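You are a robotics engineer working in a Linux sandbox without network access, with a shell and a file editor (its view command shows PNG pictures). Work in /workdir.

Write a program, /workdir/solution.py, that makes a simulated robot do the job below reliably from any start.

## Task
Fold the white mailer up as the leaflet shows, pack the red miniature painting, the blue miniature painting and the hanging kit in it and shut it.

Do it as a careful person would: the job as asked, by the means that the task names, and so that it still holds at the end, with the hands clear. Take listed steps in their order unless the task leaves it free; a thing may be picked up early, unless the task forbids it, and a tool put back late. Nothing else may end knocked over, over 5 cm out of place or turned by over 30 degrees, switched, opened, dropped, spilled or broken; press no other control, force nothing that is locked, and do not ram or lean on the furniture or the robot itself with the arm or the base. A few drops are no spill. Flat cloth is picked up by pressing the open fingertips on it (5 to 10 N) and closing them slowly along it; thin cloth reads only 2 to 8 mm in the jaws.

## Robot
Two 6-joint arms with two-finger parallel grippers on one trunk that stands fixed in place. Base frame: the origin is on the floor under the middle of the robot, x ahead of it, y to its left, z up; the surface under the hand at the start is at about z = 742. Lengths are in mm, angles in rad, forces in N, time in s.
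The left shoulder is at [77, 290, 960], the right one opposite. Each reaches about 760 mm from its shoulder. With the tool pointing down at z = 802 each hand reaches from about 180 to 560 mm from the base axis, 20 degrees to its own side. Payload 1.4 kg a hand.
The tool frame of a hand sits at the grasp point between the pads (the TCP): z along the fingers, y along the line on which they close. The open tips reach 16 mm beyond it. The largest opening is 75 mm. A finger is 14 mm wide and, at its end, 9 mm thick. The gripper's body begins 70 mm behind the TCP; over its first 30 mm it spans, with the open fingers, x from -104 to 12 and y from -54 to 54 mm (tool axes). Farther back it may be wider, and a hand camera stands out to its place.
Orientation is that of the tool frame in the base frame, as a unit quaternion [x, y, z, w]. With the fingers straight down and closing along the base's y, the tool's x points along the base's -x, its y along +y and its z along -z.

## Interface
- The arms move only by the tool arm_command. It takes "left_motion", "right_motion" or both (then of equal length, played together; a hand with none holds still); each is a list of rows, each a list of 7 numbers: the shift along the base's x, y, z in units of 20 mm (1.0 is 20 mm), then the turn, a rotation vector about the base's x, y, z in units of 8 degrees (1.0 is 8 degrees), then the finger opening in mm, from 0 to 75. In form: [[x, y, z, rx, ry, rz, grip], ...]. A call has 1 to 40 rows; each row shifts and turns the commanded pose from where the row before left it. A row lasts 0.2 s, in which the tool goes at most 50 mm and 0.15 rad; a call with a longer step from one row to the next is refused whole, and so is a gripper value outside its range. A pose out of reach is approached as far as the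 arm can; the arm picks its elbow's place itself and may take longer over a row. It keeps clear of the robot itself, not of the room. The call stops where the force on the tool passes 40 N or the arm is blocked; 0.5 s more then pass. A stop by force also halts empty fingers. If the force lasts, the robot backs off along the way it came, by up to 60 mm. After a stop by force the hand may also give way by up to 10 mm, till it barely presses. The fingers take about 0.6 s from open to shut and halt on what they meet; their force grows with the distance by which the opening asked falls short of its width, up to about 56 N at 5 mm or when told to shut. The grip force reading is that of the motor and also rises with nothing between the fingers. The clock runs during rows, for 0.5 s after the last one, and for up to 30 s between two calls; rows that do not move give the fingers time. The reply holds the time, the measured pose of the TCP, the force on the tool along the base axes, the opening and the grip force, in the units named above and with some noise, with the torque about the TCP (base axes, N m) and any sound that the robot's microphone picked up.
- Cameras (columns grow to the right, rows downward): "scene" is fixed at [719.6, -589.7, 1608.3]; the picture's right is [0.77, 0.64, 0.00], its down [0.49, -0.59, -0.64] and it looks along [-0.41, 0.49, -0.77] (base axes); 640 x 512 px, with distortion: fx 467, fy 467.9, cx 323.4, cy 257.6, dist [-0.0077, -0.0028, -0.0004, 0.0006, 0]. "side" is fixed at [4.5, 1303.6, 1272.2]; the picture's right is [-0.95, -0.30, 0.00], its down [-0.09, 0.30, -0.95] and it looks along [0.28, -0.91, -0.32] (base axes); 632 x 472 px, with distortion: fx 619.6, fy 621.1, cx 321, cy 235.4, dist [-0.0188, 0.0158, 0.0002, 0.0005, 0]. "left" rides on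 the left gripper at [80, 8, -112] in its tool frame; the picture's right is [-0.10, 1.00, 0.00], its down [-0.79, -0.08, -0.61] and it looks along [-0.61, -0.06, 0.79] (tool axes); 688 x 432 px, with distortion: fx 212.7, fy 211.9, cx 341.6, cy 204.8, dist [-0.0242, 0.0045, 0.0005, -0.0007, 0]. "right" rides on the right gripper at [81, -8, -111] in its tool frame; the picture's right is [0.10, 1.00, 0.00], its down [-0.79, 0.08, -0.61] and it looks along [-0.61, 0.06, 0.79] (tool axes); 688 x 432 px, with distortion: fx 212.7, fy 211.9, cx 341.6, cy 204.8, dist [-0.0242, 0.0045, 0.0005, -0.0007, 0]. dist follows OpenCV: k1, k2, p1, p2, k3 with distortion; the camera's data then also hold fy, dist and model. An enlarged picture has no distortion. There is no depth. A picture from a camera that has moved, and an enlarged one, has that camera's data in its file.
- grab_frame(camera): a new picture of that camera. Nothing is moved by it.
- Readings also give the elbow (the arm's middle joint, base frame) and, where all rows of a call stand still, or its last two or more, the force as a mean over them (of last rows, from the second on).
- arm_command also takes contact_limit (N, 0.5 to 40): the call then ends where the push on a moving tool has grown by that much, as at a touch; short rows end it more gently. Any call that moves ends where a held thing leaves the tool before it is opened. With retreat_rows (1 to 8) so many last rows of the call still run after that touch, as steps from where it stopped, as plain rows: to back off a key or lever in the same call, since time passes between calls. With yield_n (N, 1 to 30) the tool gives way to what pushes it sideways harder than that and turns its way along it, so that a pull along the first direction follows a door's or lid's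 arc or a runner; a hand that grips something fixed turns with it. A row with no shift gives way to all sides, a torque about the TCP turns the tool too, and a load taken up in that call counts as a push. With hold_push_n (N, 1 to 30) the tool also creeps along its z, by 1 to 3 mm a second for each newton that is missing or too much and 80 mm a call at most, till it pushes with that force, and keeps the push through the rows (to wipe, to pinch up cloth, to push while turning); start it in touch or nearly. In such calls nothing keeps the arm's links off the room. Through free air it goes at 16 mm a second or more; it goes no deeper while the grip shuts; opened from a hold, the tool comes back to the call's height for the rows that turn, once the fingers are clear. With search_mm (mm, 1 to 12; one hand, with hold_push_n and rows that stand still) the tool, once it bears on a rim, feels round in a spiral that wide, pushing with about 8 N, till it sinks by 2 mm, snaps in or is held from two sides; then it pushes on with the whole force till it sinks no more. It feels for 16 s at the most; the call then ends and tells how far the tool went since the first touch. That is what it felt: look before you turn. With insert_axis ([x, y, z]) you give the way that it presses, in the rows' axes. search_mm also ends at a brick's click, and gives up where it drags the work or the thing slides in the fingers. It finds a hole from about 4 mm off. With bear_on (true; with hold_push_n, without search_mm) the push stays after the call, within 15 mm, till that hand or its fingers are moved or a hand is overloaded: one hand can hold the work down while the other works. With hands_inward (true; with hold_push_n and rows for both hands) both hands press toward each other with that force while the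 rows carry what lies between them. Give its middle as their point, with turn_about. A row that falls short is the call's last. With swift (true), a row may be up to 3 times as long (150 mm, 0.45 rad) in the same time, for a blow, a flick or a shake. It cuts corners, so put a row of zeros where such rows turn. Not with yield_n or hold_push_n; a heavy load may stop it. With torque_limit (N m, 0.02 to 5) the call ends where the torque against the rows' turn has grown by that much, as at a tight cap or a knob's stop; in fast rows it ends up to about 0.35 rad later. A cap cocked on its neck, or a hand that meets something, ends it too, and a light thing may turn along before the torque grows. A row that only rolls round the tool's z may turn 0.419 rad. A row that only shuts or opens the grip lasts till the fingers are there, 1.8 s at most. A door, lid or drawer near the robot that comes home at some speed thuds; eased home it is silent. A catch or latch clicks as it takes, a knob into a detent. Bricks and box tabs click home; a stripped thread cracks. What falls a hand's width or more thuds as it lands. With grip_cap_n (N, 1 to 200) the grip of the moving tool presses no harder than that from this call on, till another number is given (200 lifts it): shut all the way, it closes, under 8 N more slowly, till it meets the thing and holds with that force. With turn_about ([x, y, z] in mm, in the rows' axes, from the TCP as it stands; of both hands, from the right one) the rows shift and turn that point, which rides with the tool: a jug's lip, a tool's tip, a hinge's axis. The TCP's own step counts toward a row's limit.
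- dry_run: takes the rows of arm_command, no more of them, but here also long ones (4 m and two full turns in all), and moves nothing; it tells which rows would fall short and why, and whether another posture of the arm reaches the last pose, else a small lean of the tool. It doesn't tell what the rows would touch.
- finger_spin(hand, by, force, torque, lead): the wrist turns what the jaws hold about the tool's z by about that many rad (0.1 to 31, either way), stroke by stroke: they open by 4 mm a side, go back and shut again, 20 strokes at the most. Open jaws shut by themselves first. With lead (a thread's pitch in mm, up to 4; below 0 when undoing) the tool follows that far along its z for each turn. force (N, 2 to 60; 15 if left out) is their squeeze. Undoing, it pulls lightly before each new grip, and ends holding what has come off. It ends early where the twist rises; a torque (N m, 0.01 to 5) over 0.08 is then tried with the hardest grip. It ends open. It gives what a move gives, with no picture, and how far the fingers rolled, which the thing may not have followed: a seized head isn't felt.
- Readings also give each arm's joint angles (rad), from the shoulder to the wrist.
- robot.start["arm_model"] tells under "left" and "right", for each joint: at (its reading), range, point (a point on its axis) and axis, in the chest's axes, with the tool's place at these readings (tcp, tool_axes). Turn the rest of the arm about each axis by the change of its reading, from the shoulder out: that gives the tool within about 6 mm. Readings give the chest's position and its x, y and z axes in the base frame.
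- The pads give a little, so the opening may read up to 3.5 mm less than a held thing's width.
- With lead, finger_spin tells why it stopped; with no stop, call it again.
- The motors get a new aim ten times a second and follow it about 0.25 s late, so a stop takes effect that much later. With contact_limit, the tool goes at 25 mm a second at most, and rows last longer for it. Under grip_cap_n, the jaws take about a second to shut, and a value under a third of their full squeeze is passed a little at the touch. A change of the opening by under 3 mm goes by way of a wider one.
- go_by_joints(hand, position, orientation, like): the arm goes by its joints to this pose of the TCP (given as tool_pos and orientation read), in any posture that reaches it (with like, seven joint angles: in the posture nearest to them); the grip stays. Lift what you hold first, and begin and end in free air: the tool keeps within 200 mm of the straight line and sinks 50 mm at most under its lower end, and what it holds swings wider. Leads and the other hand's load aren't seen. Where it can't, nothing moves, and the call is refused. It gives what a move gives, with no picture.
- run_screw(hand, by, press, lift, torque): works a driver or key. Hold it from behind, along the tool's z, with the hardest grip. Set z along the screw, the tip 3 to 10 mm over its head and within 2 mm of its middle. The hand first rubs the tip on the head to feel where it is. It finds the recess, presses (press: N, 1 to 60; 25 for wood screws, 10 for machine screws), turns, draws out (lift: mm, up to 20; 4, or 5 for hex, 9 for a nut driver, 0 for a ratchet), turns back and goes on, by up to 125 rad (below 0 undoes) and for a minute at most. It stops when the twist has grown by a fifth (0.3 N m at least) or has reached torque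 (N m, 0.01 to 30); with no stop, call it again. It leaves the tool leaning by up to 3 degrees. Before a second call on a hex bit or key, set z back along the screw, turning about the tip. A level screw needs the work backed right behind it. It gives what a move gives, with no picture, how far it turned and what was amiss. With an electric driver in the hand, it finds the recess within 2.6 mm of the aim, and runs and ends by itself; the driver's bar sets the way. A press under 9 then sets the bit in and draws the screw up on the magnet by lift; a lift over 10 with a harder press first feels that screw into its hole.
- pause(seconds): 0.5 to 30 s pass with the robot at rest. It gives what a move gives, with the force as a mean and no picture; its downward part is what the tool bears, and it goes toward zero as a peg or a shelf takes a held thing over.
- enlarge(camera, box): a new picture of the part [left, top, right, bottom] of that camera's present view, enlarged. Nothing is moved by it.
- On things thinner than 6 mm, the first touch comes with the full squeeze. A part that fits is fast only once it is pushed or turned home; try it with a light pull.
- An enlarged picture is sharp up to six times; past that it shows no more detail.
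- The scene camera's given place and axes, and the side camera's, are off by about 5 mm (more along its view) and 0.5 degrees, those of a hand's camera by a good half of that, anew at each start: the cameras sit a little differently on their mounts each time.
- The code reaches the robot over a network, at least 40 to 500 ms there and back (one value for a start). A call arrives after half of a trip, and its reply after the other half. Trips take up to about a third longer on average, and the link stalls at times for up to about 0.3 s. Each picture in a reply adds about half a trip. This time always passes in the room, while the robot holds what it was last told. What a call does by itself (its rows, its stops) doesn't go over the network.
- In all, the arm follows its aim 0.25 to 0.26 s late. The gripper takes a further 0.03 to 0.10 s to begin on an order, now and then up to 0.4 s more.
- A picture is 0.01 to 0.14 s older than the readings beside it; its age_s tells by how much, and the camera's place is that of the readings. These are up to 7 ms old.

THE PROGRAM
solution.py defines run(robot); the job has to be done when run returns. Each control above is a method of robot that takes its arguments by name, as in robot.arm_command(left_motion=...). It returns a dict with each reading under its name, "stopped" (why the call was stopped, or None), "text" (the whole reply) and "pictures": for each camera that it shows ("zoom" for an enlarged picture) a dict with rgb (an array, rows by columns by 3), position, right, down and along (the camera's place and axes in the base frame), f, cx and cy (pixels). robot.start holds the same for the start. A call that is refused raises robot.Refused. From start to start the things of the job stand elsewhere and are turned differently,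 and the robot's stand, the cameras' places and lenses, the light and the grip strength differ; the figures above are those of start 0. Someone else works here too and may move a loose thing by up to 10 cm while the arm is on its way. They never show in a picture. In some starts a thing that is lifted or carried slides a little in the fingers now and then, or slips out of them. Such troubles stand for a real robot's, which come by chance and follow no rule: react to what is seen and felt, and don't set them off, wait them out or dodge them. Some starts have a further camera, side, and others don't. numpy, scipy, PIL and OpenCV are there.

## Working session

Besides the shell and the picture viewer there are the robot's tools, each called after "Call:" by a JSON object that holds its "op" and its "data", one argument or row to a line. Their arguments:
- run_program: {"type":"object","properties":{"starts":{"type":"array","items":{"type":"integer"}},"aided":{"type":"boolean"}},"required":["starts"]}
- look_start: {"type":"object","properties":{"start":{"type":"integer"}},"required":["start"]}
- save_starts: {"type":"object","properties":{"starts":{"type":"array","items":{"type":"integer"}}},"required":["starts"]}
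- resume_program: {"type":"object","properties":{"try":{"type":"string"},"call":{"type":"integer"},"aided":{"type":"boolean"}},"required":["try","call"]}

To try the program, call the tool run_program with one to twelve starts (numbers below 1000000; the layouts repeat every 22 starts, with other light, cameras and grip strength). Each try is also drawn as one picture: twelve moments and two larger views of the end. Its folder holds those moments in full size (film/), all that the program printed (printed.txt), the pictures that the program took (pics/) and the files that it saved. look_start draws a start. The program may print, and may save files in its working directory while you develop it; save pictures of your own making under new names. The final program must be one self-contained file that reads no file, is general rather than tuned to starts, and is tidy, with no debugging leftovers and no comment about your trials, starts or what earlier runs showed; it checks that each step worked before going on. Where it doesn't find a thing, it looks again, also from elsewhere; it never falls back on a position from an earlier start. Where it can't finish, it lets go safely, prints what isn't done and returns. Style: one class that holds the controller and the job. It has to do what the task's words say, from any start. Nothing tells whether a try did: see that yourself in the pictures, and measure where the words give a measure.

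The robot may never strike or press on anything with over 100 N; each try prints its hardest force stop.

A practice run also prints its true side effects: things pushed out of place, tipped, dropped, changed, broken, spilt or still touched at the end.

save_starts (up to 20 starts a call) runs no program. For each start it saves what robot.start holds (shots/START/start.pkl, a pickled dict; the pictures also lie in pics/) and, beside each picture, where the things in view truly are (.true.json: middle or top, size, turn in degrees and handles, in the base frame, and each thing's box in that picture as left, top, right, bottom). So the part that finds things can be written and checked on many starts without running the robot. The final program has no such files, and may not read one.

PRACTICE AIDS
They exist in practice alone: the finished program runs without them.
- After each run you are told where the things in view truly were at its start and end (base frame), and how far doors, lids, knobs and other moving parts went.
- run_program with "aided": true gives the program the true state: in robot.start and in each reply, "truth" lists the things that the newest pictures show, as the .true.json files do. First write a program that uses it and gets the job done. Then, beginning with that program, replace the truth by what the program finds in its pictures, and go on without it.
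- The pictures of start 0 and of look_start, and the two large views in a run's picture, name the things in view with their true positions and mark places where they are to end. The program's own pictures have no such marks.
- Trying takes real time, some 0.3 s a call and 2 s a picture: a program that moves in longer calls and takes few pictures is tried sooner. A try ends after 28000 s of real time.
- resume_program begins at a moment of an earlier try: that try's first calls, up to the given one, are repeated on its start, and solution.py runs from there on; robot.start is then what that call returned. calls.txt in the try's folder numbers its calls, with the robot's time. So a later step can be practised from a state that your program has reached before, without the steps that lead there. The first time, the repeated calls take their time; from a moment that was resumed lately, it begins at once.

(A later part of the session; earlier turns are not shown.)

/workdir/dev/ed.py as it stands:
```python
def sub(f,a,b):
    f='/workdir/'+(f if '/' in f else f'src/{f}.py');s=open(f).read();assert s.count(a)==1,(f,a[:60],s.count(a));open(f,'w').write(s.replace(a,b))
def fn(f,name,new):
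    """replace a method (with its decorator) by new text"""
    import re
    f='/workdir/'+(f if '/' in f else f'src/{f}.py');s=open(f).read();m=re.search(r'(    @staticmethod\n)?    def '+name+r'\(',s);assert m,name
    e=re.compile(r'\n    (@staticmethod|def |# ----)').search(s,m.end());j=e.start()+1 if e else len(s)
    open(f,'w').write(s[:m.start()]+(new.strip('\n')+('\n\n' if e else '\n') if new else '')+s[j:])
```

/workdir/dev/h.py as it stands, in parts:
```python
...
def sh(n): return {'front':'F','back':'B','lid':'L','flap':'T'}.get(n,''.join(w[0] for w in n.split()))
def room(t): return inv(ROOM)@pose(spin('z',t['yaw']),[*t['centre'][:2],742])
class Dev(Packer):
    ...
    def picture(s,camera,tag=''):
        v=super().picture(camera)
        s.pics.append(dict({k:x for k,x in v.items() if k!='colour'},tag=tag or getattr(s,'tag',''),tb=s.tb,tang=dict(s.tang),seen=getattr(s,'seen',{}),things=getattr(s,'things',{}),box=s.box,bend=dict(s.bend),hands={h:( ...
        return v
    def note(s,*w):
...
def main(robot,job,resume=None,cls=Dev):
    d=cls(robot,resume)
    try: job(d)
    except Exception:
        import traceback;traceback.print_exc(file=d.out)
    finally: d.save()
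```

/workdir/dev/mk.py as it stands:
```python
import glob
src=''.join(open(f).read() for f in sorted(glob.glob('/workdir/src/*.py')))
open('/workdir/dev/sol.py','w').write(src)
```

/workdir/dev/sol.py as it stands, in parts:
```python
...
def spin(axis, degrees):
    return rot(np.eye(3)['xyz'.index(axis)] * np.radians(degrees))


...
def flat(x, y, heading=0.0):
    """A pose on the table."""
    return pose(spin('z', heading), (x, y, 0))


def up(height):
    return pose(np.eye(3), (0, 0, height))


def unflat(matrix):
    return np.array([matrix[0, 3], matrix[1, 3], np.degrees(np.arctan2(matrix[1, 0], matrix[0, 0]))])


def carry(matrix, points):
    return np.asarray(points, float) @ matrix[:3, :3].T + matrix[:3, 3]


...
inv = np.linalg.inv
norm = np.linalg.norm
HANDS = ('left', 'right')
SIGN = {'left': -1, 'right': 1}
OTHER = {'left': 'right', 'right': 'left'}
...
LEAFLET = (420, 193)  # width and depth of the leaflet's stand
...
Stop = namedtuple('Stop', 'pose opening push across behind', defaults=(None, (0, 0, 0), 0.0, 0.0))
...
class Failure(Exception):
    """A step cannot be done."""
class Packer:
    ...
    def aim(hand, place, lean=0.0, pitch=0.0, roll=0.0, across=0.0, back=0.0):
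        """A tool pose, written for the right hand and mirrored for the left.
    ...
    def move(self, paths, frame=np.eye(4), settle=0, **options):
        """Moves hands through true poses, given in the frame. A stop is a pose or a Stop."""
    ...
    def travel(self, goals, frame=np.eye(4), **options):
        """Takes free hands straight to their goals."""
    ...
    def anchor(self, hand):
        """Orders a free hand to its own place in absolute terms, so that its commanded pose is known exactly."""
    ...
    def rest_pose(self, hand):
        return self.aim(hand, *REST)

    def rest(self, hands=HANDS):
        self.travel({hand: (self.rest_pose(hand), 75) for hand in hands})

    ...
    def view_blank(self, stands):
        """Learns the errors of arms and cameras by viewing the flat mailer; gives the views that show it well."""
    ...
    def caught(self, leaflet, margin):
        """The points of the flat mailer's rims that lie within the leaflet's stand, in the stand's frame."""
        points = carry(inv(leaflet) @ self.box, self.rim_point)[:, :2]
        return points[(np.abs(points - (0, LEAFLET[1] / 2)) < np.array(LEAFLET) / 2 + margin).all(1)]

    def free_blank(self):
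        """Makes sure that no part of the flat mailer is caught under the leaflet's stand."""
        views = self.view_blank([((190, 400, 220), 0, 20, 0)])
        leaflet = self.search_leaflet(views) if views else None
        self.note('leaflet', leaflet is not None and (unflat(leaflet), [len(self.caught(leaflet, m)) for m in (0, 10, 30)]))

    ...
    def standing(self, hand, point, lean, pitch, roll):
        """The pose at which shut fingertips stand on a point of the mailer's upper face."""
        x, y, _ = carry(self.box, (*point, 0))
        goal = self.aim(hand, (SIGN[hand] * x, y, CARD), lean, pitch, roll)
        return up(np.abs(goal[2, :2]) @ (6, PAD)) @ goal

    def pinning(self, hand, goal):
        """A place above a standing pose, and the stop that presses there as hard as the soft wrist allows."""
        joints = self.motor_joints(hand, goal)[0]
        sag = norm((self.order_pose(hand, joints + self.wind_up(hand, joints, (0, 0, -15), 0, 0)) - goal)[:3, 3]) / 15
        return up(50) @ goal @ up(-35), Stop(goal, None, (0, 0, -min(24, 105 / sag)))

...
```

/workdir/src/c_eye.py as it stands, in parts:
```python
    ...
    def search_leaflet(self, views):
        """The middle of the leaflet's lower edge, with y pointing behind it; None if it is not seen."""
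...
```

Call:
{"op": "run_program", "data": {
  "starts": [18,40,62,84],
  "aided": true
}}

```text
start 18: the program ran to its end; ended at 37 s after 32 calls; force stops 1, the hardest at 40 N; side effects: none; picture: runs/098_start18/film.png
truly, at the start (base frame, mm): white mailer middle [413.0, 9.0, 744.0], turned -85.0 degrees; red miniature painting middle [258.0, 377.0, 750.0], turned 145.0 degrees; white mailer inside top [417.0, 9.0, 745.0], turned -85.0 degrees; blue miniature painting middle [290.0, 258.0, 750.0], turned 162.0 degrees; hanging kit middle [423.0, -422.0, 750.0], turned -80.0 degrees; white mailer right front ear middle [333.0, -114.0, 744.0], turned to 0.4 degrees (shut 90.0, open 0.0); white mailer left inner wall middle [394.0, 217.0, 744.0], turned to 0.0 degrees (shut 90.0, open 0.0); white mailer left wall top middle [398.0, 178.0, 744.0], turned to -0.0 degrees (shut 90.0, open 0.0); white mailer front wall middle [321.0, 1.0, 744.0], turned to 0.2 degrees (shut 90.0, open 0.0); white mailer left outer wall middle [402.0, 139.0, 744.0], turned to 0.0 degrees (shut 90.0, open 0.0); white mailer right outer wall middle [425.0, -120.0, 744.0], turned to -0.0 degrees (shut 90.0, open 0.0); white mailer left front ear middle [312.0, 115.0, 744.0], turned to 0.3 degrees (shut 90.0, open 0.0); white mailer right wall top middle [429.0, -160.0, 744.0], turned to 0.0 degrees (shut 90.0, open 0.0); white mailer right inner wall middle [433.0, -199.0, 744.0], turned to 0.1 degrees (shut 90.0, open 0.0); white mailer left back ear middle [494.0, 132.0, 744.0], turned to 0.5 degrees (shut 90.0, open 0.0); white mailer right back ear middle [515.0, -97.0, 744.0], turned to 0.3 degrees (shut 90.0, open 0.0)
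truly, at the end (base frame, mm): white mailer middle [421.0, 22.0, 744.0], turned -95.0 degrees; red miniature painting middle [258.0, 377.0, 750.0], turned 145.0 degrees; white mailer inside top [425.0, 21.0, 745.0], turned -95.0 degrees; blue miniature painting middle [290.0, 258.0, 750.0], turned 162.0 degrees; hanging kit middle [423.0, -422.0, 750.0], turned -80.0 degrees; white mailer back wall middle [514.0, 14.0, 744.0], turned to -0.0 degrees (shut 90.0, open 0.0); white mailer left back ear middle [522.0, 129.0, 744.0], turned to 0.9 degrees (shut 90.0, open 0.0); white mailer lid middle [605.0, 7.0, 744.0], turned to 0.0 degrees (shut 90.0, open 0.0); white mailer left outer wall middle [432.0, 151.0, 744.0], turned to 0.1 degrees (shut 90.0, open 0.0); white mailer right back ear middle [503.0, -101.0, 744.0], turned to 1.0 degrees (shut 90.0, open 0.0); white mailer front wall middle [329.0, 29.0, 744.0], turned to 0.2 degrees (shut 90.0, open 0.0); white mailer left lid wing middle [613.0, 115.0, 744.0], turned to 0.6 degrees (shut 90.0, open 0.0); white mailer right outer wall middle [411.0, -108.0, 744.0], turned to 0.1 degrees (shut 90.0, open 0.0); white mailer left wall top middle [435.0, 191.0, 744.0], turned to -0.1 degrees (shut 90.0, open 0.0); white mailer right lid wing middle [596.0, -102.0, 744.0], turned to 0.1 degrees (shut 90.0, open 0.0); white mailer left front ear middle [339.0, 144.0, 744.0], turned to 0.3 degrees (shut 90.0, open 0.0)
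truly, parts that move: white mailer right front ear turns from 90 (shut) to 0 (open) degrees: 0.4 at the start, 0.4 to 0.4 on the way, 0.4 at the end; white mailer left inner wall turns from 90 (shut) to 0 (open) degrees: 0 at the start, 0 to 0 on the way, 0 at the end; white mailer left wall top turns from 90 (shut) to 0 (open) degrees: -0 at the start, -0.1 to -0 on the way, -0.1 at the end; white mailer front wall turns from 90 (shut) to 0 (open) degrees: 0.2 at the start, 0.1 to 0.2 on the way, 0.2 at the end; white mailer left outer wall turns from 90 (shut) to 0 (open) degrees: 0 at the start, 0 to 0.3 on the way, 0.1 at the end; white mailer right outer wall turns from 90 (shut) to 0 (open) degrees: -0 at the start, -0 to 0.3 on the way, 0.1 at the end; white mailer left front ear turns from 90 (shut) to 0 (open) degrees: 0.3 at the start, 0.3 to 0.3 on the way, 0.3 at the end; white mailer right wall top turns from 90 (shut) to 0 (open) degrees: 0 at the start, 0 to 0 on the way, 0 at the end

start 40: the program ran to its end; ended at 45 s after 32 calls; force stops 2, the hardest at 40 N; side effects: none; picture: runs/098_start40/film.png
truly, at the start (base frame, mm): white mailer middle [411.0, 9.0, 744.0], turned -86.0 degrees; red miniature painting middle [258.0, 377.0, 750.0], turned 145.0 degrees; white mailer inside top [415.0, 9.0, 745.0], turned -86.0 degrees; blue miniature painting middle [290.0, 258.0, 750.0], turned 162.0 degrees; hanging kit middle [423.0, -422.0, 750.0], turned -80.0 degrees; white mailer right front ear middle [329.0, -113.0, 744.0], turned to 0.3 degrees (shut 90.0, open 0.0); white mailer right outer wall middle [421.0, -121.0, 744.0], turned to 0.0 degrees (shut 90.0, open 0.0); white mailer front wall middle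 [319.0, 2.0, 744.0], turned to 0.1 degrees (shut 90.0, open 0.0); white mailer left front ear middle [311.0, 117.0, 744.0], turned to 0.4 degrees (shut 90.0, open 0.0); white mailer right wall top middle [424.0, -160.0, 744.0], turned to 0.0 degrees (shut 90.0, open 0.0); white mailer left wall top middle [399.0, 178.0, 744.0], turned to -0.0 degrees (shut 90.0, open 0.0); white mailer right inner wall middle [427.0, -200.0, 744.0], turned to 0.1 degrees (shut 90.0, open 0.0); white mailer left inner wall middle [396.0, 217.0, 744.0], turned to 0.0 degrees (shut 90.0, open 0.0); white mailer left outer wall middle [402.0, 139.0, 744.0], turned to 0.2 degrees (shut 90.0, open 0.0); white mailer right back ear middle [511.0, -99.0, 744.0], turned to 0.4 degrees (shut 90.0, open 0.0); white mailer left back ear middle [494.0, 131.0, 744.0], turned to 0.5 degrees (shut 90.0, open 0.0)
truly, at the end (base frame, mm): white mailer middle [434.0, 15.0, 744.0], turned -90.0 degrees; red miniature painting middle [258.0, 377.0, 750.0], turned 145.0 degrees; white mailer inside top [438.0, 15.0, 745.0], turned -90.0 degrees; blue miniature painting middle [290.0, 258.0, 750.0], turned 162.0 degrees; hanging kit middle [423.0, -422.0, 750.0], turned -80.0 degrees; white mailer back wall middle [528.0, 15.0, 743.0], turned to -0.0 degrees (shut 90.0, open 0.0); white mailer left back ear middle [525.0, 130.0, 744.0], turned to 0.6 degrees (shut 90.0, open 0.0); white mailer left outer wall middle [434.0, 145.0, 744.0], turned to 0.0 degrees (shut 90.0, open 0.0); white mailer front wall middle [342.0, 14.0, 744.0], turned to 0.4 degrees (shut 90.0, open 0.0); white mailer right back ear middle [527.0, -100.0, 744.0], turned to 0.7 degrees (shut 90.0, open 0.0); white mailer lid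 middle [619.0, 16.0, 746.0], turned to 2.7 degrees (shut 90.0, open 0.0); white mailer right outer wall middle [435.0, -115.0, 744.0], turned to 0.0 degrees (shut 90.0, open 0.0); white mailer left wall top middle [433.0, 185.0, 744.0], turned to 0.0 degrees (shut 90.0, open 0.0); white mailer left front ear middle [342.0, 129.0, 744.0], turned to 0.3 degrees (shut 90.0, open 0.0); white mailer left lid wing middle [618.0, 125.0, 746.0], turned to -0.8 degrees (shut 90.0, open 0.0); white mailer right front ear middle [344.0, -101.0, 744.0], turned to 0.4 degrees (shut 90.0, open 0.0)
truly, parts that move: white mailer right front ear turns from 90 (shut) to 0 (open) degrees: 0.3 at the start, 0.3 to 0.4 on the way, 0.4 at the end; white mailer right outer wall turns from 90 (shut) to 0 (open) degrees: 0 at the start, 0 to 0.1 on the way, 0 at the end; white mailer front wall turns from 90 (shut) to 0 (open) degrees: 0.1 at the start, 0 to 0.4 on the way, 0.4 at the end; white mailer left front ear turns from 90 (shut) to 0 (open) degrees: 0.4 at the start, 0.3 to 0.4 on the way, 0.3 at the end; white mailer right wall top turns from 90 (shut) to 0 (open) degrees: 0 at the start, 0 to 0 on the way, 0 at the end; white mailer left wall top turns from 90 (shut) to 0 (open) degrees: -0 at the start, -0.1 to -0 on the way, 0 at the end; white mailer right inner wall turns from 90 (shut) to 0 (open) degrees: 0.1 at the start, 0.1 to 0.1 on the way, 0.1 at the end; white mailer left inner wall turns from 90 (shut) to 0 (open) degrees: 0 at the start, 0 to 0 on the way, 0 at the end

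start 62: the program ran to its end; ended at 41 s after 32 calls; force stops 0; side effects: none; picture: runs/098_start62/film.png
truly, at the start (base frame, mm): white mailer middle [412.0, 7.0, 743.0], turned -85.0 degrees; red miniature painting middle [258.0, 377.0, 750.0], turned 145.0 degrees; white mailer inside top [416.0, 8.0, 745.0], turned -85.0 degrees; blue miniature painting middle [290.0, 258.0, 750.0], turned 162.0 degrees; hanging kit middle [423.0, -422.0, 750.0], turned -80.0 degrees; white mailer right front ear middle [331.0, -115.0, 744.0], turned to 0.3 degrees (shut 90.0, open 0.0); white mailer left inner wall middle [395.0, 216.0, 743.0], turned to 0.0 degrees (shut 90.0, open 0.0); white mailer front wall middle [320.0, -1.0, 744.0], turned to 0.1 degrees (shut 90.0, open 0.0); white mailer left wall top middle [398.0, 176.0, 743.0], turned to -0.0 degrees (shut 90.0, open 0.0); white mailer left outer wall middle [402.0, 137.0, 743.0], turned to 0.0 degrees (shut 90.0, open 0.0); white mailer left front ear middle [311.0, 114.0, 744.0], turned to 0.5 degrees (shut 90.0, open 0.0); white mailer right outer wall middle [423.0, -122.0, 743.0], turned to 0.0 degrees (shut 90.0, open 0.0); white mailer right wall top middle [427.0, -162.0, 744.0], turned to 0.0 degrees (shut 90.0, open 0.0); white mailer right inner wall middle [430.0, -201.0, 744.0], turned to 0.1 degrees (shut 90.0, open 0.0); white mailer left back ear middle [494.0, 130.0, 744.0], turned to 0.4 degrees (shut 90.0, open 0.0); white mailer right back ear middle [513.0, -100.0, 744.0], turned to 0.4 degrees (shut 90.0, open 0.0)
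truly, at the end (base frame, mm): white mailer middle [437.0, 17.0, 744.0], turned -90.0 degrees; red miniature painting middle [258.0, 377.0, 750.0], turned 145.0 degrees; white mailer inside top [441.0, 17.0, 745.0], turned -90.0 degrees; blue miniature painting middle [290.0, 258.0, 750.0], turned 162.0 degrees; hanging kit middle [423.0, -422.0, 750.0], turned -80.0 degrees; white mailer back wall middle [530.0, 17.0, 743.0], turned to -0.0 degrees (shut 90.0, open 0.0); white mailer left back ear middle [528.0, 133.0, 744.0], turned to 0.7 degrees (shut 90.0, open 0.0); white mailer left outer wall middle [436.0, 147.0, 744.0], turned to 0.1 degrees (shut 90.0, open 0.0); white mailer front wall middle [344.0, 17.0, 744.0], turned to 0.2 degrees (shut 90.0, open 0.0); white mailer right back ear middle [529.0, -98.0, 744.0], turned to 0.7 degrees (shut 90.0, open 0.0); white mailer right outer wall middle [437.0, -113.0, 744.0], turned to 0.0 degrees (shut 90.0, open 0.0); white mailer lid middle [621.0, 18.0, 746.0], turned to 2.8 degrees (shut 90.0, open 0.0); white mailer left wall top middle [436.0, 187.0, 744.0], turned to -0.0 degrees (shut 90.0, open 0.0); white mailer left front ear middle [345.0, 132.0, 744.0], turned to 0.5 degrees (shut 90.0, open 0.0); white mailer left lid wing middle [620.0, 127.0, 746.0], turned to -0.8 degrees (shut 90.0, open 0.0); white mailer right front ear middle [345.0, -99.0, 744.0], turned to 0.5 degrees (shut 90.0, open 0.0)
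truly, parts that move: white mailer right front ear turns from 90 (shut) to 0 (open) degrees: 0.3 at the start, 0.3 to 0.5 on the way, 0.5 at the end; white mailer left inner wall turns from 90 (shut) to 0 (open) degrees: 0 at the start, 0 to 0 on the way, 0 at the end; white mailer front wall turns from 90 (shut) to 0 (open) degrees: 0.1 at the start, 0.1 to 0.2 on the way, 0.2 at the end; white mailer left wall top turns from 90 (shut) to 0 (open) degrees: -0 at the start, -0.1 to -0 on the way, -0 at the end; white mailer left outer wall turns from 90 (shut) to 0 (open) degrees: 0 at the start, 0 to 0.3 on the way, 0.1 at the end; white mailer left front ear turns from 90 (shut) to 0 (open) degrees: 0.5 at the start, 0.5 to 0.5 on the way, 0.5 at the end; white mailer right outer wall turns from 90 (shut) to 0 (open) degrees: 0 at the start, 0 to 0.3 on the way, 0 at the end; white mailer right wall top turns from 90 (shut) to 0 (open) degrees: 0 at the start, 0 to 0 on the way, 0 at the end

start 84: the program ran to its end; ended at 35 s after 32 calls; force stops 1, the hardest at 40 N; side effects: none; picture: runs/098_start84/film.png
truly, at the start (base frame, mm): white mailer middle [413.0, 8.0, 744.0], turned -85.0 degrees; red miniature painting middle [258.0, 377.0, 750.0], turned 145.0 degrees; white mailer inside top [417.0, 9.0, 745.0], turned -85.0 degrees; blue miniature painting middle [290.0, 258.0, 750.0], turned 162.0 degrees; hanging kit middle [423.0, -422.0, 750.0], turned -80.0 degrees; white mailer right front ear middle [333.0, -115.0, 744.0], turned to 0.3 degrees (shut 90.0, open 0.0); white mailer front wall middle [321.0, 0.0, 744.0], turned to 0.2 degrees (shut 90.0, open 0.0); white mailer right outer wall middle [425.0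, -121.0, 744.0], turned to 0.0 degrees (shut 90.0, open 0.0); white mailer right wall top middle [429.0, -161.0, 744.0], turned to 0.0 degrees (shut 90.0, open 0.0); white mailer right inner wall middle [432.0, -200.0, 744.0], turned to 0.1 degrees (shut 90.0, open 0.0); white mailer left front ear middle [311.0, 114.0, 744.0], turned to 0.4 degrees (shut 90.0, open 0.0); white mailer left wall top middle [397.0, 177.0, 744.0], turned to -0.0 degrees (shut 90.0, open 0.0); white mailer left outer wall middle [401.0, 138.0, 744.0], turned to 0.0 degrees (shut 90.0, open 0.0); white mailer right back ear middle [515.0, -98.0, 744.0], turned to 0.5 degrees (shut 90.0, open 0.0); white mailer left inner wall middle [394.0, 216.0, 744.0], turned to 0.0 degrees (shut 90.0, open 0.0); white mailer back wall middle [506.0, 17.0, 743.0], turned to 0.0 degrees (shut 90.0, open 0.0)
truly, at the end (base frame, mm): white mailer middle [439.0, 50.0, 744.0], turned -120.0 degrees; red miniature painting middle [258.0, 377.0, 750.0], turned 145.0 degrees; white mailer inside top [442.0, 48.0, 745.0], turned -120.0 degrees; blue miniature painting middle [290.0, 258.0, 750.0], turned 162.0 degrees; hanging kit middle [423.0, -422.0, 750.0], turned -80.0 degrees; white mailer back wall middle [520.0, 3.0, 744.0], turned to 0.0 degrees (shut 90.0, open 0.0); white mailer left back ear middle [576.0, 104.0, 744.0], turned to 1.1 degrees (shut 90.0, open 0.0); white mailer left outer wall middle [504.0, 163.0, 744.0], turned to 0.0 degrees (shut 90.0, open 0.0); white mailer front wall middle [359.0, 97.0, 744.0], turned to 0.1 degrees (shut 90.0, open 0.0); white mailer right back ear middle [460.0, -95.0, 744.0], turned to 0.7 degrees (shut 90.0, open 0.0); white mailer lid middle [598.0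, -43.0, 744.0], turned to -0.0 degrees (shut 90.0, open 0.0); white mailer left wall top middle [524.0, 197.0, 744.0], turned to 0.0 degrees (shut 90.0, open 0.0); white mailer right outer wall middle [374.0, -62.0, 744.0], turned to 0.0 degrees (shut 90.0, open 0.0); white mailer left front ear middle [418.0, 196.0, 744.0], turned to 0.3 degrees (shut 90.0, open 0.0); white mailer left lid wing middle [653.0, 52.0, 744.0], turned to 1.0 degrees (shut 90.0, open 0.0); white mailer right front ear middle [302.0, -3.0, 744.0], turned to 0.3 degrees (shut 90.0, open 0.0)
truly, parts that move: white mailer right front ear turns from 90 (shut) to 0 (open) degrees: 0.3 at the start, 0.3 to 0.3 on the way, 0.3 at the end; white mailer front wall turns from 90 (shut) to 0 (open) degrees: 0.2 at the start, 0.1 to 0.2 on the way, 0.1 at the end; white mailer right outer wall turns from 90 (shut) to 0 (open) degrees: 0 at the start, 0 to 0 on the way, 0 at the end; white mailer right wall top turns from 90 (shut) to 0 (open) degrees: 0 at the start, 0 to 0 on the way, 0 at the end; white mailer right inner wall turns from 90 (shut) to 0 (open) degrees: 0.1 at the start, 0.1 to 0.1 on the way, 0.1 at the end; white mailer left front ear turns from 90 (shut) to 0 (open) degrees: 0.4 at the start, 0.3 to 0.4 on the way, 0.3 at the end; white mailer left wall top turns from 90 (shut) to 0 (open) degrees: -0 at the start, -0.2 to -0 on the way, 0 at the end; white mailer left outer wall turns from 90 (shut) to 0 (open) degrees: 0 at the start, 0 to 0.4 on the way, 0 at the end
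```

```bash
cd /workdir/dev; for n in 18 40 62 84; do echo == $n; cat ../runs/098_start$n/log.txt | sed -E 's/ w[0-9.]+//g; s/ l[0-9]+ p[0-9]+//g; s/; the commanded.*//' | cut -c1-150; done
```

```text
== 18
   calibrated 2 [0.3 0.3] [ -8.9 413.5   7. ]
V 2 [-376.3  616.7   -5.2] [-134.7  202.2    0. ]
(0, 0, np.float64(-11.492449188333149))
[18] pinned l:[-165.9  269.4  177.8] F[-0.1 -2.2  1. ] r:[-33.9  95.2  19.8] F[-0.   1.5 14.8]
      box [-11. 415.   5.] {'lw': -1.0, 'L': 4.0}
[21] tip0 l:[-158.1  301.7  182.2] F[ -0.9 -13.8   0.7] r:[-33.   96.7  19.2] F[ 5.1 -9.9 21.2]
      box [-12. 417.   5.] {'lw': -1.1, 'L': 4.3}
[22] tip1 l:[-156.4  303.5  185.1] F[ 0.  -1.5 -0.3] r:[-35.3  96.2  19.7] F[ 3.5 -1.7 15.8]
      box [-13. 418.   5.] {'lw': -1.0, 'L': 4.0}
[24] tip2 l:[-154.8  308.1  190.9] F[-0.7 -2.9  0.4] r:[-35.9  96.7  19.7] F[ 2.1  2.5 16.7]
      box [-13. 418.   4.] {'lw': -1.0, 'L': 3.8}
[25] tip4 l:[-153.1  315.1  196. ] F[-1.6 -4.5  0.1] r:[-36.3  97.1  19.4] F[ 2.9 -2.7 14.3]
      box [-15. 420.   4.] {'rbe': 1.0, 'lw': -1.0, 'L': 3.8}
   !! 23 stopped in row 2 (right hand): the force on the tool passed its limit at 40 N (the readings are from after the stop)
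[26] tip6 l:[-151.5  320.6  200.4] F[ 0.5  1.7 -0.3] r:[-39.7 104.4  25.5] F[0.1 0.3 0.5]
      box [-24. 425.  -5.] {'rbe': 1.0}
[32] tip8 l:[-150.9  329.2  201.2] F[-0.8 -3.3  1. ] r:[-36.3  96.3  18.5] F[ 3.1 -2.3 18.3]
      box [-24. 425.  -5.] {'rbe': 1.0}
[33] tip10 l:[-149.1  334.8  202.7] F[-2.  -6.1  1.9] r:[-36.5  96.3  18.5] F[ 2.9 -2.6 17.7]
      box [-24. 425.  -5.] {'rbe': 1.0}
[35] tip4 l:[-155.2  312.8  182.1] F[ 1.3  2.1 -0.4] r:[-36.6  98.5  19.3] F[ 3.5 -3.6 16.3]
      box [-24. 425.  -5.] {'rbe': 1.0}
[37] off l:[-165.7  257.9  174. ] F[ 1.2  2.1 -1. ] r:[-28.2  82.3  51. ] F[ 1.7 -0.5 -1.8]
      box [-22. 421.  -5.] {'rbe': 1.0}
== 40
   calibrated 2 [0.3 0.8] [ -8.9 407.9   5.9]
V 2 [-372.9  614.6   -4.9] [-134.7  203.5    0. ]
(0, 0, np.float64(-11.53199885097887))
[18] pinned l:[-166.2  271.6  177.7] F[ 0.4 -2.1  0. ] r:[-33.4  95.7  20.7] F[ 1.7 -2.6 14.4]
      box [-11. 413.   4.] leaf [-369.4  629.4   -8. ] 1 corner [-137.   197.3] {'L': 4.0}
[20] tip0 l:[-159.3  300.7  183.9] F[ -4.3 -12.6   3.5] r:[-36.3  96.3  20.9] F[ 5.2 -3.6 23.7]
      box [-13. 416.   3.] {'L': 4.2}
   !! 17 stopped in row 3 (right hand): the force on the tool passed its limit at 40 N (the readings are from after the stop)
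[21] tip1 l:[-157.7  302.3  188.5] F[ 0.6  3.8 -1. ] r:[-40.1 101.8  26.9] F[-0.   0.9 -0.6]
      box [-13. 416.   3.] {'lbe': 1.2, 'L': 3.8}
[26] tip2 l:[-157.2  308.   189.8] F[-0.8 -4.3  0. ] r:[-37.5  96.4  20.1] F[ 1.5 -1.2 18.1]
      box [-14. 419.   3.] {'L': 3.9}
   !! 21 stopped in row 2 (right hand): the arm was blocked (hand on something outside)
[27] tip4 l:[-156.1  314.3  195.5] F[ 0.1 -0.5  1. ] r:[-42.1 104.7  26.7] F[ 0.4  0.2 -1. ]
      box [-16. 422.   2.] {'lbe': 1.0, 'L': 3.6}
[32] tip6 l:[-153.2  322.6  196.8] F[-0.2 -4.6  1.4] r:[-38.8  97.8  19.7] F[ 2.8 -0.9 17.4]
      box [-15. 428.   1.] {'L': 3.5}
   !! 25 stopped in row 2 (right hand): the force on the tool passed its limit at 40 N (the readings are from after the stop)
[33] tip8 l:[-152.5  324.7  200.8] F[0.  1.4 0.9] r:[-42.  105.2  26.4] F[-0.1  1.1  0.3]
      box [-16. 429.   1.] {'L': 3.1}
   !! 27 stopped in row 21 (right hand): the arm was blocked (hand on something outside)
[39] tip10 l:[-149.6  334.7  206. ] F[ 0.4 -0.8  0.2] r:[-43.  106.9  27.1] F[-0.3  0.6 -0.1]
      box [-16. 436.   0.] {'L': 3.0}
[43] tip4 l:[-157.6  313.1  181.2] F[ 2.   1.8 -0.6] r:[-39.1 101.1  20.2] F[ 2.6 -0.5 16.5]
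      box [-16. 436.   0.] leaf [-363.4  662.3  -11. ] 0 corner [-141.3  186.2] {'L': 2.8}
[45] off l:[-165.8  260.4  174.3] F[ 0.7  2.  -0.6] r:[-27.1  79.8  49.8] F[ 3.9 -3.9 -2.8]
      box [-15. 434.   0.] {'L': 2.7}
== 62
   calibrated 2 [0.3 0.6] [ -7.1 406.5   6.2]
V 2 [-372.4  612.    -4.8] [-135.   203.6    0. ]
(0, 0, np.float64(-12.182083709897055))
[19] pinned l:[-162.5  268.4  179.4] F[-0.4 -1.6  1.5] r:[-30.7  92.8  12.5] F[ 0.2  0.6 13. ]
      box [-11. 414.   5.] {'L': 4.0}
[21] tip0 l:[-154.9  299.   190. ] F[-2.3 -8.6  2.6] r:[-32.8  93.4  12.1] F[ 1.1 -1.1 13.1]
      box [-13. 417.   4.] {'lw': -1.0, 'L': 4.1}
[22] tip1 l:[-154.6  303.4  193.8] F[-1.  -3.9  1.6] r:[-33.4  94.   12.2] F[ 1.3  1.1 13. ]
      box [-14. 418.   3.] {'L': 4.1}
[24] tip2 l:[-152.8  306.7  194.7] F[ 0.8 -1.6  1.7] r:[-34.5  93.8  12. ] F[ 0.5  1.5 14. ]
      box [-15. 420.   2.] {'lw': -1.0, 'L': 3.9}
[25] tip4 l:[-151.5  313.9  199.5] F[-2.6 -8.8  3.8] r:[-34.9  92.9  11.4] F[ 3.5 -4.3 13.8]
      box [-17. 422.   2.] {'L': 3.8}
   !! 23 stopped in row 2 (right hand): the arm was blocked (hand on something outside)
[27] tip6 l:[-150.1  320.8  207.4] F[ 0.8  0.4 -0.2] r:[-39.6 101.7  18.1] F[-0.6  1.8 -0.7]
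      box [-18. 425.   1.] {'L': 3.5}
   !! 25 stopped in row 20 (right hand): the arm was blocked (hand on something outside)
[32] tip8 l:[-147.8  328.5  210.4] F[ 0.5  1.7 -0.3] r:[-39.9 103.2  18.6] F[-0.6  1.4 -0.6]
      box [-18. 432.   0.] {'L': 3.2}
[37] tip10 l:[-146.6  333.6  208.5] F[-0.2 -4.5  2.5] r:[-35.   92.4  10.7] F[ 3.7 -3.5 16.6]
      box [-18. 437.   0.] {'L': 3.2}
[39] tip4 l:[-153.7  310.8  180.8] F[ 1.3  4.2 -1.3] r:[-34.7  94.1  11.3] F[ 2.5 -2.9 14.8]
      box [-17. 437.   0.] leaf [-363.8  663.   -10. ] 0 corner [-139.9  189.5] {'L': 2.9}
[41] off l:[-165.2  256.6  172. ] F[ 1.6  1.1 -1.6] r:[-24.3  79.4  49. ] F[-0.1 -0.8 -1.1]
      box [-17. 437.   0.] {'L': 2.8}
== 84
   calibrated 2 [0.2 0.4] [ -8.  410.2   6.8]
V 1 [-375.3  613.5   -4.8] [-135.   202.9    0. ]
(0, 0, np.float64(-11.173092732715922))
[19] pinned l:[-160.9  289.   222.2] F[-0.4 -1.7  0.6] r:[-58.8 104.4  27. ] F[ 3.5 -3.  13.6]
      box [-14. 419.   5.] {'L': 4.0}
[21] tip0 l:[-152.5  319.7  223.1] F[-1.7 -3.   1.1] r:[-59.  104.1  26.8] F[ 3.2 -3.8 15.9]
      box [-14. 419.   5.] {'L': 3.9}
[22] tip1 l:[-151.2  325.2  228.7] F[-2.4 -3.2  0. ] r:[-59.7 104.2  26.9] F[ 1.6 -2.9 15.5]
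      box [-14. 419.   5.] {'lw': -1.0, 'L': 4.2}
[23] tip2 l:[-150.   329.8  233.5] F[-0.8 -3.5  1.2] r:[-59.4 104.6  26.1] F[ 2.4 -4.  15. ]
      box [-15. 420.   5.] {'lbe': 1.4, 'L': 3.9}
   !! 21 stopped in row 2 (right hand): the force on the tool passed its limit at 40 N (the readings are from after the stop)
[24] tip4 l:[-149.4  331.1  235.5] F[ 3.6  8.  -2. ] r:[-66.5 110.4  35.1] F[-2.3  5.1 -1.7]
      box [-15. 422.   4.] {'lbe': 1.4, 'lw': -1.0, 'L': 3.6}
[29] tip6 l:[-146.7  347.9  239.9] F[-0.8 -3.1  0.9] r:[-59.  104.9  26.2] F[ 3.5 -2.8 16.9]
      box [-51. 441. -30.] {'lbe': 1.1, 'lw': 1.0}
[30] tip8 l:[-145.2  354.8  242. ] F[-3.  -8.8 -0.6] r:[-59.2 105.   26.2] F[ 2.6 -1.3 19.3]
      box [-51. 441. -30.] {'lbe': 1.1, 'lw': 1.0}
[32] tip10 l:[-143.9  363.1  244.5] F[-3.1 -8.6  1. ] r:[-59.2 104.9  26.2] F[ 2.7 -0.4 19. ]
      box [-51. 441. -30.] {'lbe': 1.1, 'lw': 1.0}
[33] tip4 l:[-148.2  336.   223.2] F[-1.6 -2.3 -1. ] r:[-58.9 106.8  26.7] F[ 1.9 -3.7 17.9]
      box [-51. 441. -30.] {'lbe': 1.1, 'lw': 1.0}
[35] off l:[-159.7  279.5  219.4] F[ 0.9  1.4 -0.3] r:[-47.4  90.2  51.9] F[-0.4  0.8 -2. ]
      box [-50. 439. -30.] {'lbe': 1.1, 'lw': 1.0}
```

```bash
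cd /workdir/dev; grep -h leaflet ../runs/094*/printed.txt | cut -c1-100; cat > e4.py <<'EOF'
from ed import *
fn('d_cal','free_blank','''
    def rock_leaflet(self, leaflet, points):
        """Rocks the leaflet's stand back a little, while the other hand holds down the blank that is caught in it."""
        clamp = carry(leaflet, (*points[points[:, 1] < points[:, 1].min() + 15].mean(0), 0))
        hand, along = HANDS[int(clamp[0] > leaflet[0, 3] * -1)], np.clip(carry(inv(leaflet), clamp)[0], -170, 170)
        spot = carry(inv(self.box), clamp)[:2]
        goal = self.standing(OTHER[hand], spot * 110 / norm(spot), 35, 20, 45)
        hold = 0.85 * self.pinning(OTHER[hand], goal)[1].push[2]

        def rocked(angle, push=0, off=0):
            x, y, z = carry(leaflet, spin('x', -angle) @ (along, 107 - LEAFLET[1] - off, 220) + (0, LEAFLET[1], 0))
            return Stop(self.aim(hand, (SIGN[hand] * x, y, z), 5, 78, 90), 0, (0, push, 0))

        self.travel({hand: rocked(0, 0, 35)})
        self.travel({OTHER[hand]: (up(50) @ goal, 0)})
        self.move({OTHER[hand]: [up(-6) @ goal, Stop(goal, None, (0, 0, hold))]}, step=12)
        for angle, push in ((0, 1), (1, 2.5), (2, 3.5), (3.5, 4), (5, 4.5), (6, 4.5)):
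            self.move({hand: rocked(angle, push), OTHER[hand]: Stop(goal, None, (0, -push / 2, hold))}, step=6)
            self.note(f'rocked {angle}')
        self.move({hand: [rocked(3), rocked(0, 0, 35)], OTHER[hand]: [goal, up(60) @ goal]}, step=15)
        self.travel({OTHER[hand]: (self.rest_pose(OTHER[hand]), 75)})

    def free_blank(self):
        """Makes sure that no part of the flat mailer is caught in the leaflet's stand."""
        for attempt in range(5):
            views = self.view_blank([((190, 400, 220), 0, 20, 0)])
            leaflet = self.search_leaflet(views) if views else None
            points = [] if leaflet is None else self.caught(leaflet, 2)
            self.note('leaflet', leaflet is not None and (unflat(leaflet), carry(inv(self.box) @ leaflet, (210, 0, 0))), len(points))
            if not len(points):
                return
            if attempt < 4:
                self.rock_leaflet(leaflet, points)
        raise Failure("the mailer is stuck in the leaflet's stand")
'''.replace("HANDS[int(clamp[0] > leaflet[0, 3] * -1)]","HANDS[int(leaflet[0, 3] > 0)]"))
EOF
python3 e4.py; python3 mk.py; cat > x99.py <<'EOF'
import sys; sys.path.insert(0,'/workdir/dev')
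from h import *
class D(Dev):
    REP=0
    def tr(s,tag=''):
        L=s.things.get('leaflet')
        if L: P=room(L)@flat(0,-96.5)
        print(f'  [{s.reading["time"]:.0f}]',tag,'box',unflat(s.tb),*(('leaf',unflat(P),'corner',carry(inv(s.tb)@P,(210,0,0))[:2]) if L else ()),{sh(k):v for k,v in s.tang.items() if abs(v)>1.5})
def run(robot): main(robot,job,cls=D)
def job(d):
    d.BLIND=1
    for h in HANDS: d.anchor(h)
    d.free_blank(); d.rest(); d.picture('scene'); d.tr('end')
EOF
cp x99.py ../solution.py
```

```text
[9] c0 leaflet (array([-365.5,  703.9,   -4.1]), [0, 0, 0])
[7] c0 leaflet (array([-400.9,  597.8,  -11.1]), [0, 0, 11])
[8] c0 leaflet (array([-309. ,  667.3,   -4.1]), [1, 8, 23])
[10] c0 leaflet (array([-350.8,  576.5,    6.7]), [0, 0, 8])
[8] c0 leaflet (array([-346.4,  660.5,    3.4]), [0, 0, 0])
[7] c0 leaflet (array([-394.1,  639. ,   -9. ]), [0, 0, 0])
[7] c0 leaflet (array([-420. ,  604.8,   -7.5]), [0, 0, 0])
[8] c0 leaflet (array([-319.1,  682. ,   11.3]), [0, 0, 0])
[9] c0 leaflet (array([-415.4,  650.4,    4.5]), [0, 0, 0])
[7] c0 leaflet (array([-365.9,  704. ,   -4.4]), [0, 0, 0])
[9] c0 leaflet (array([-401.2,  595.7,  -10.9]), [0, 0, 11])
[8] c0 leaflet (array([-307.9,  662.9,   -3.9]), [1, 8, 23])
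```

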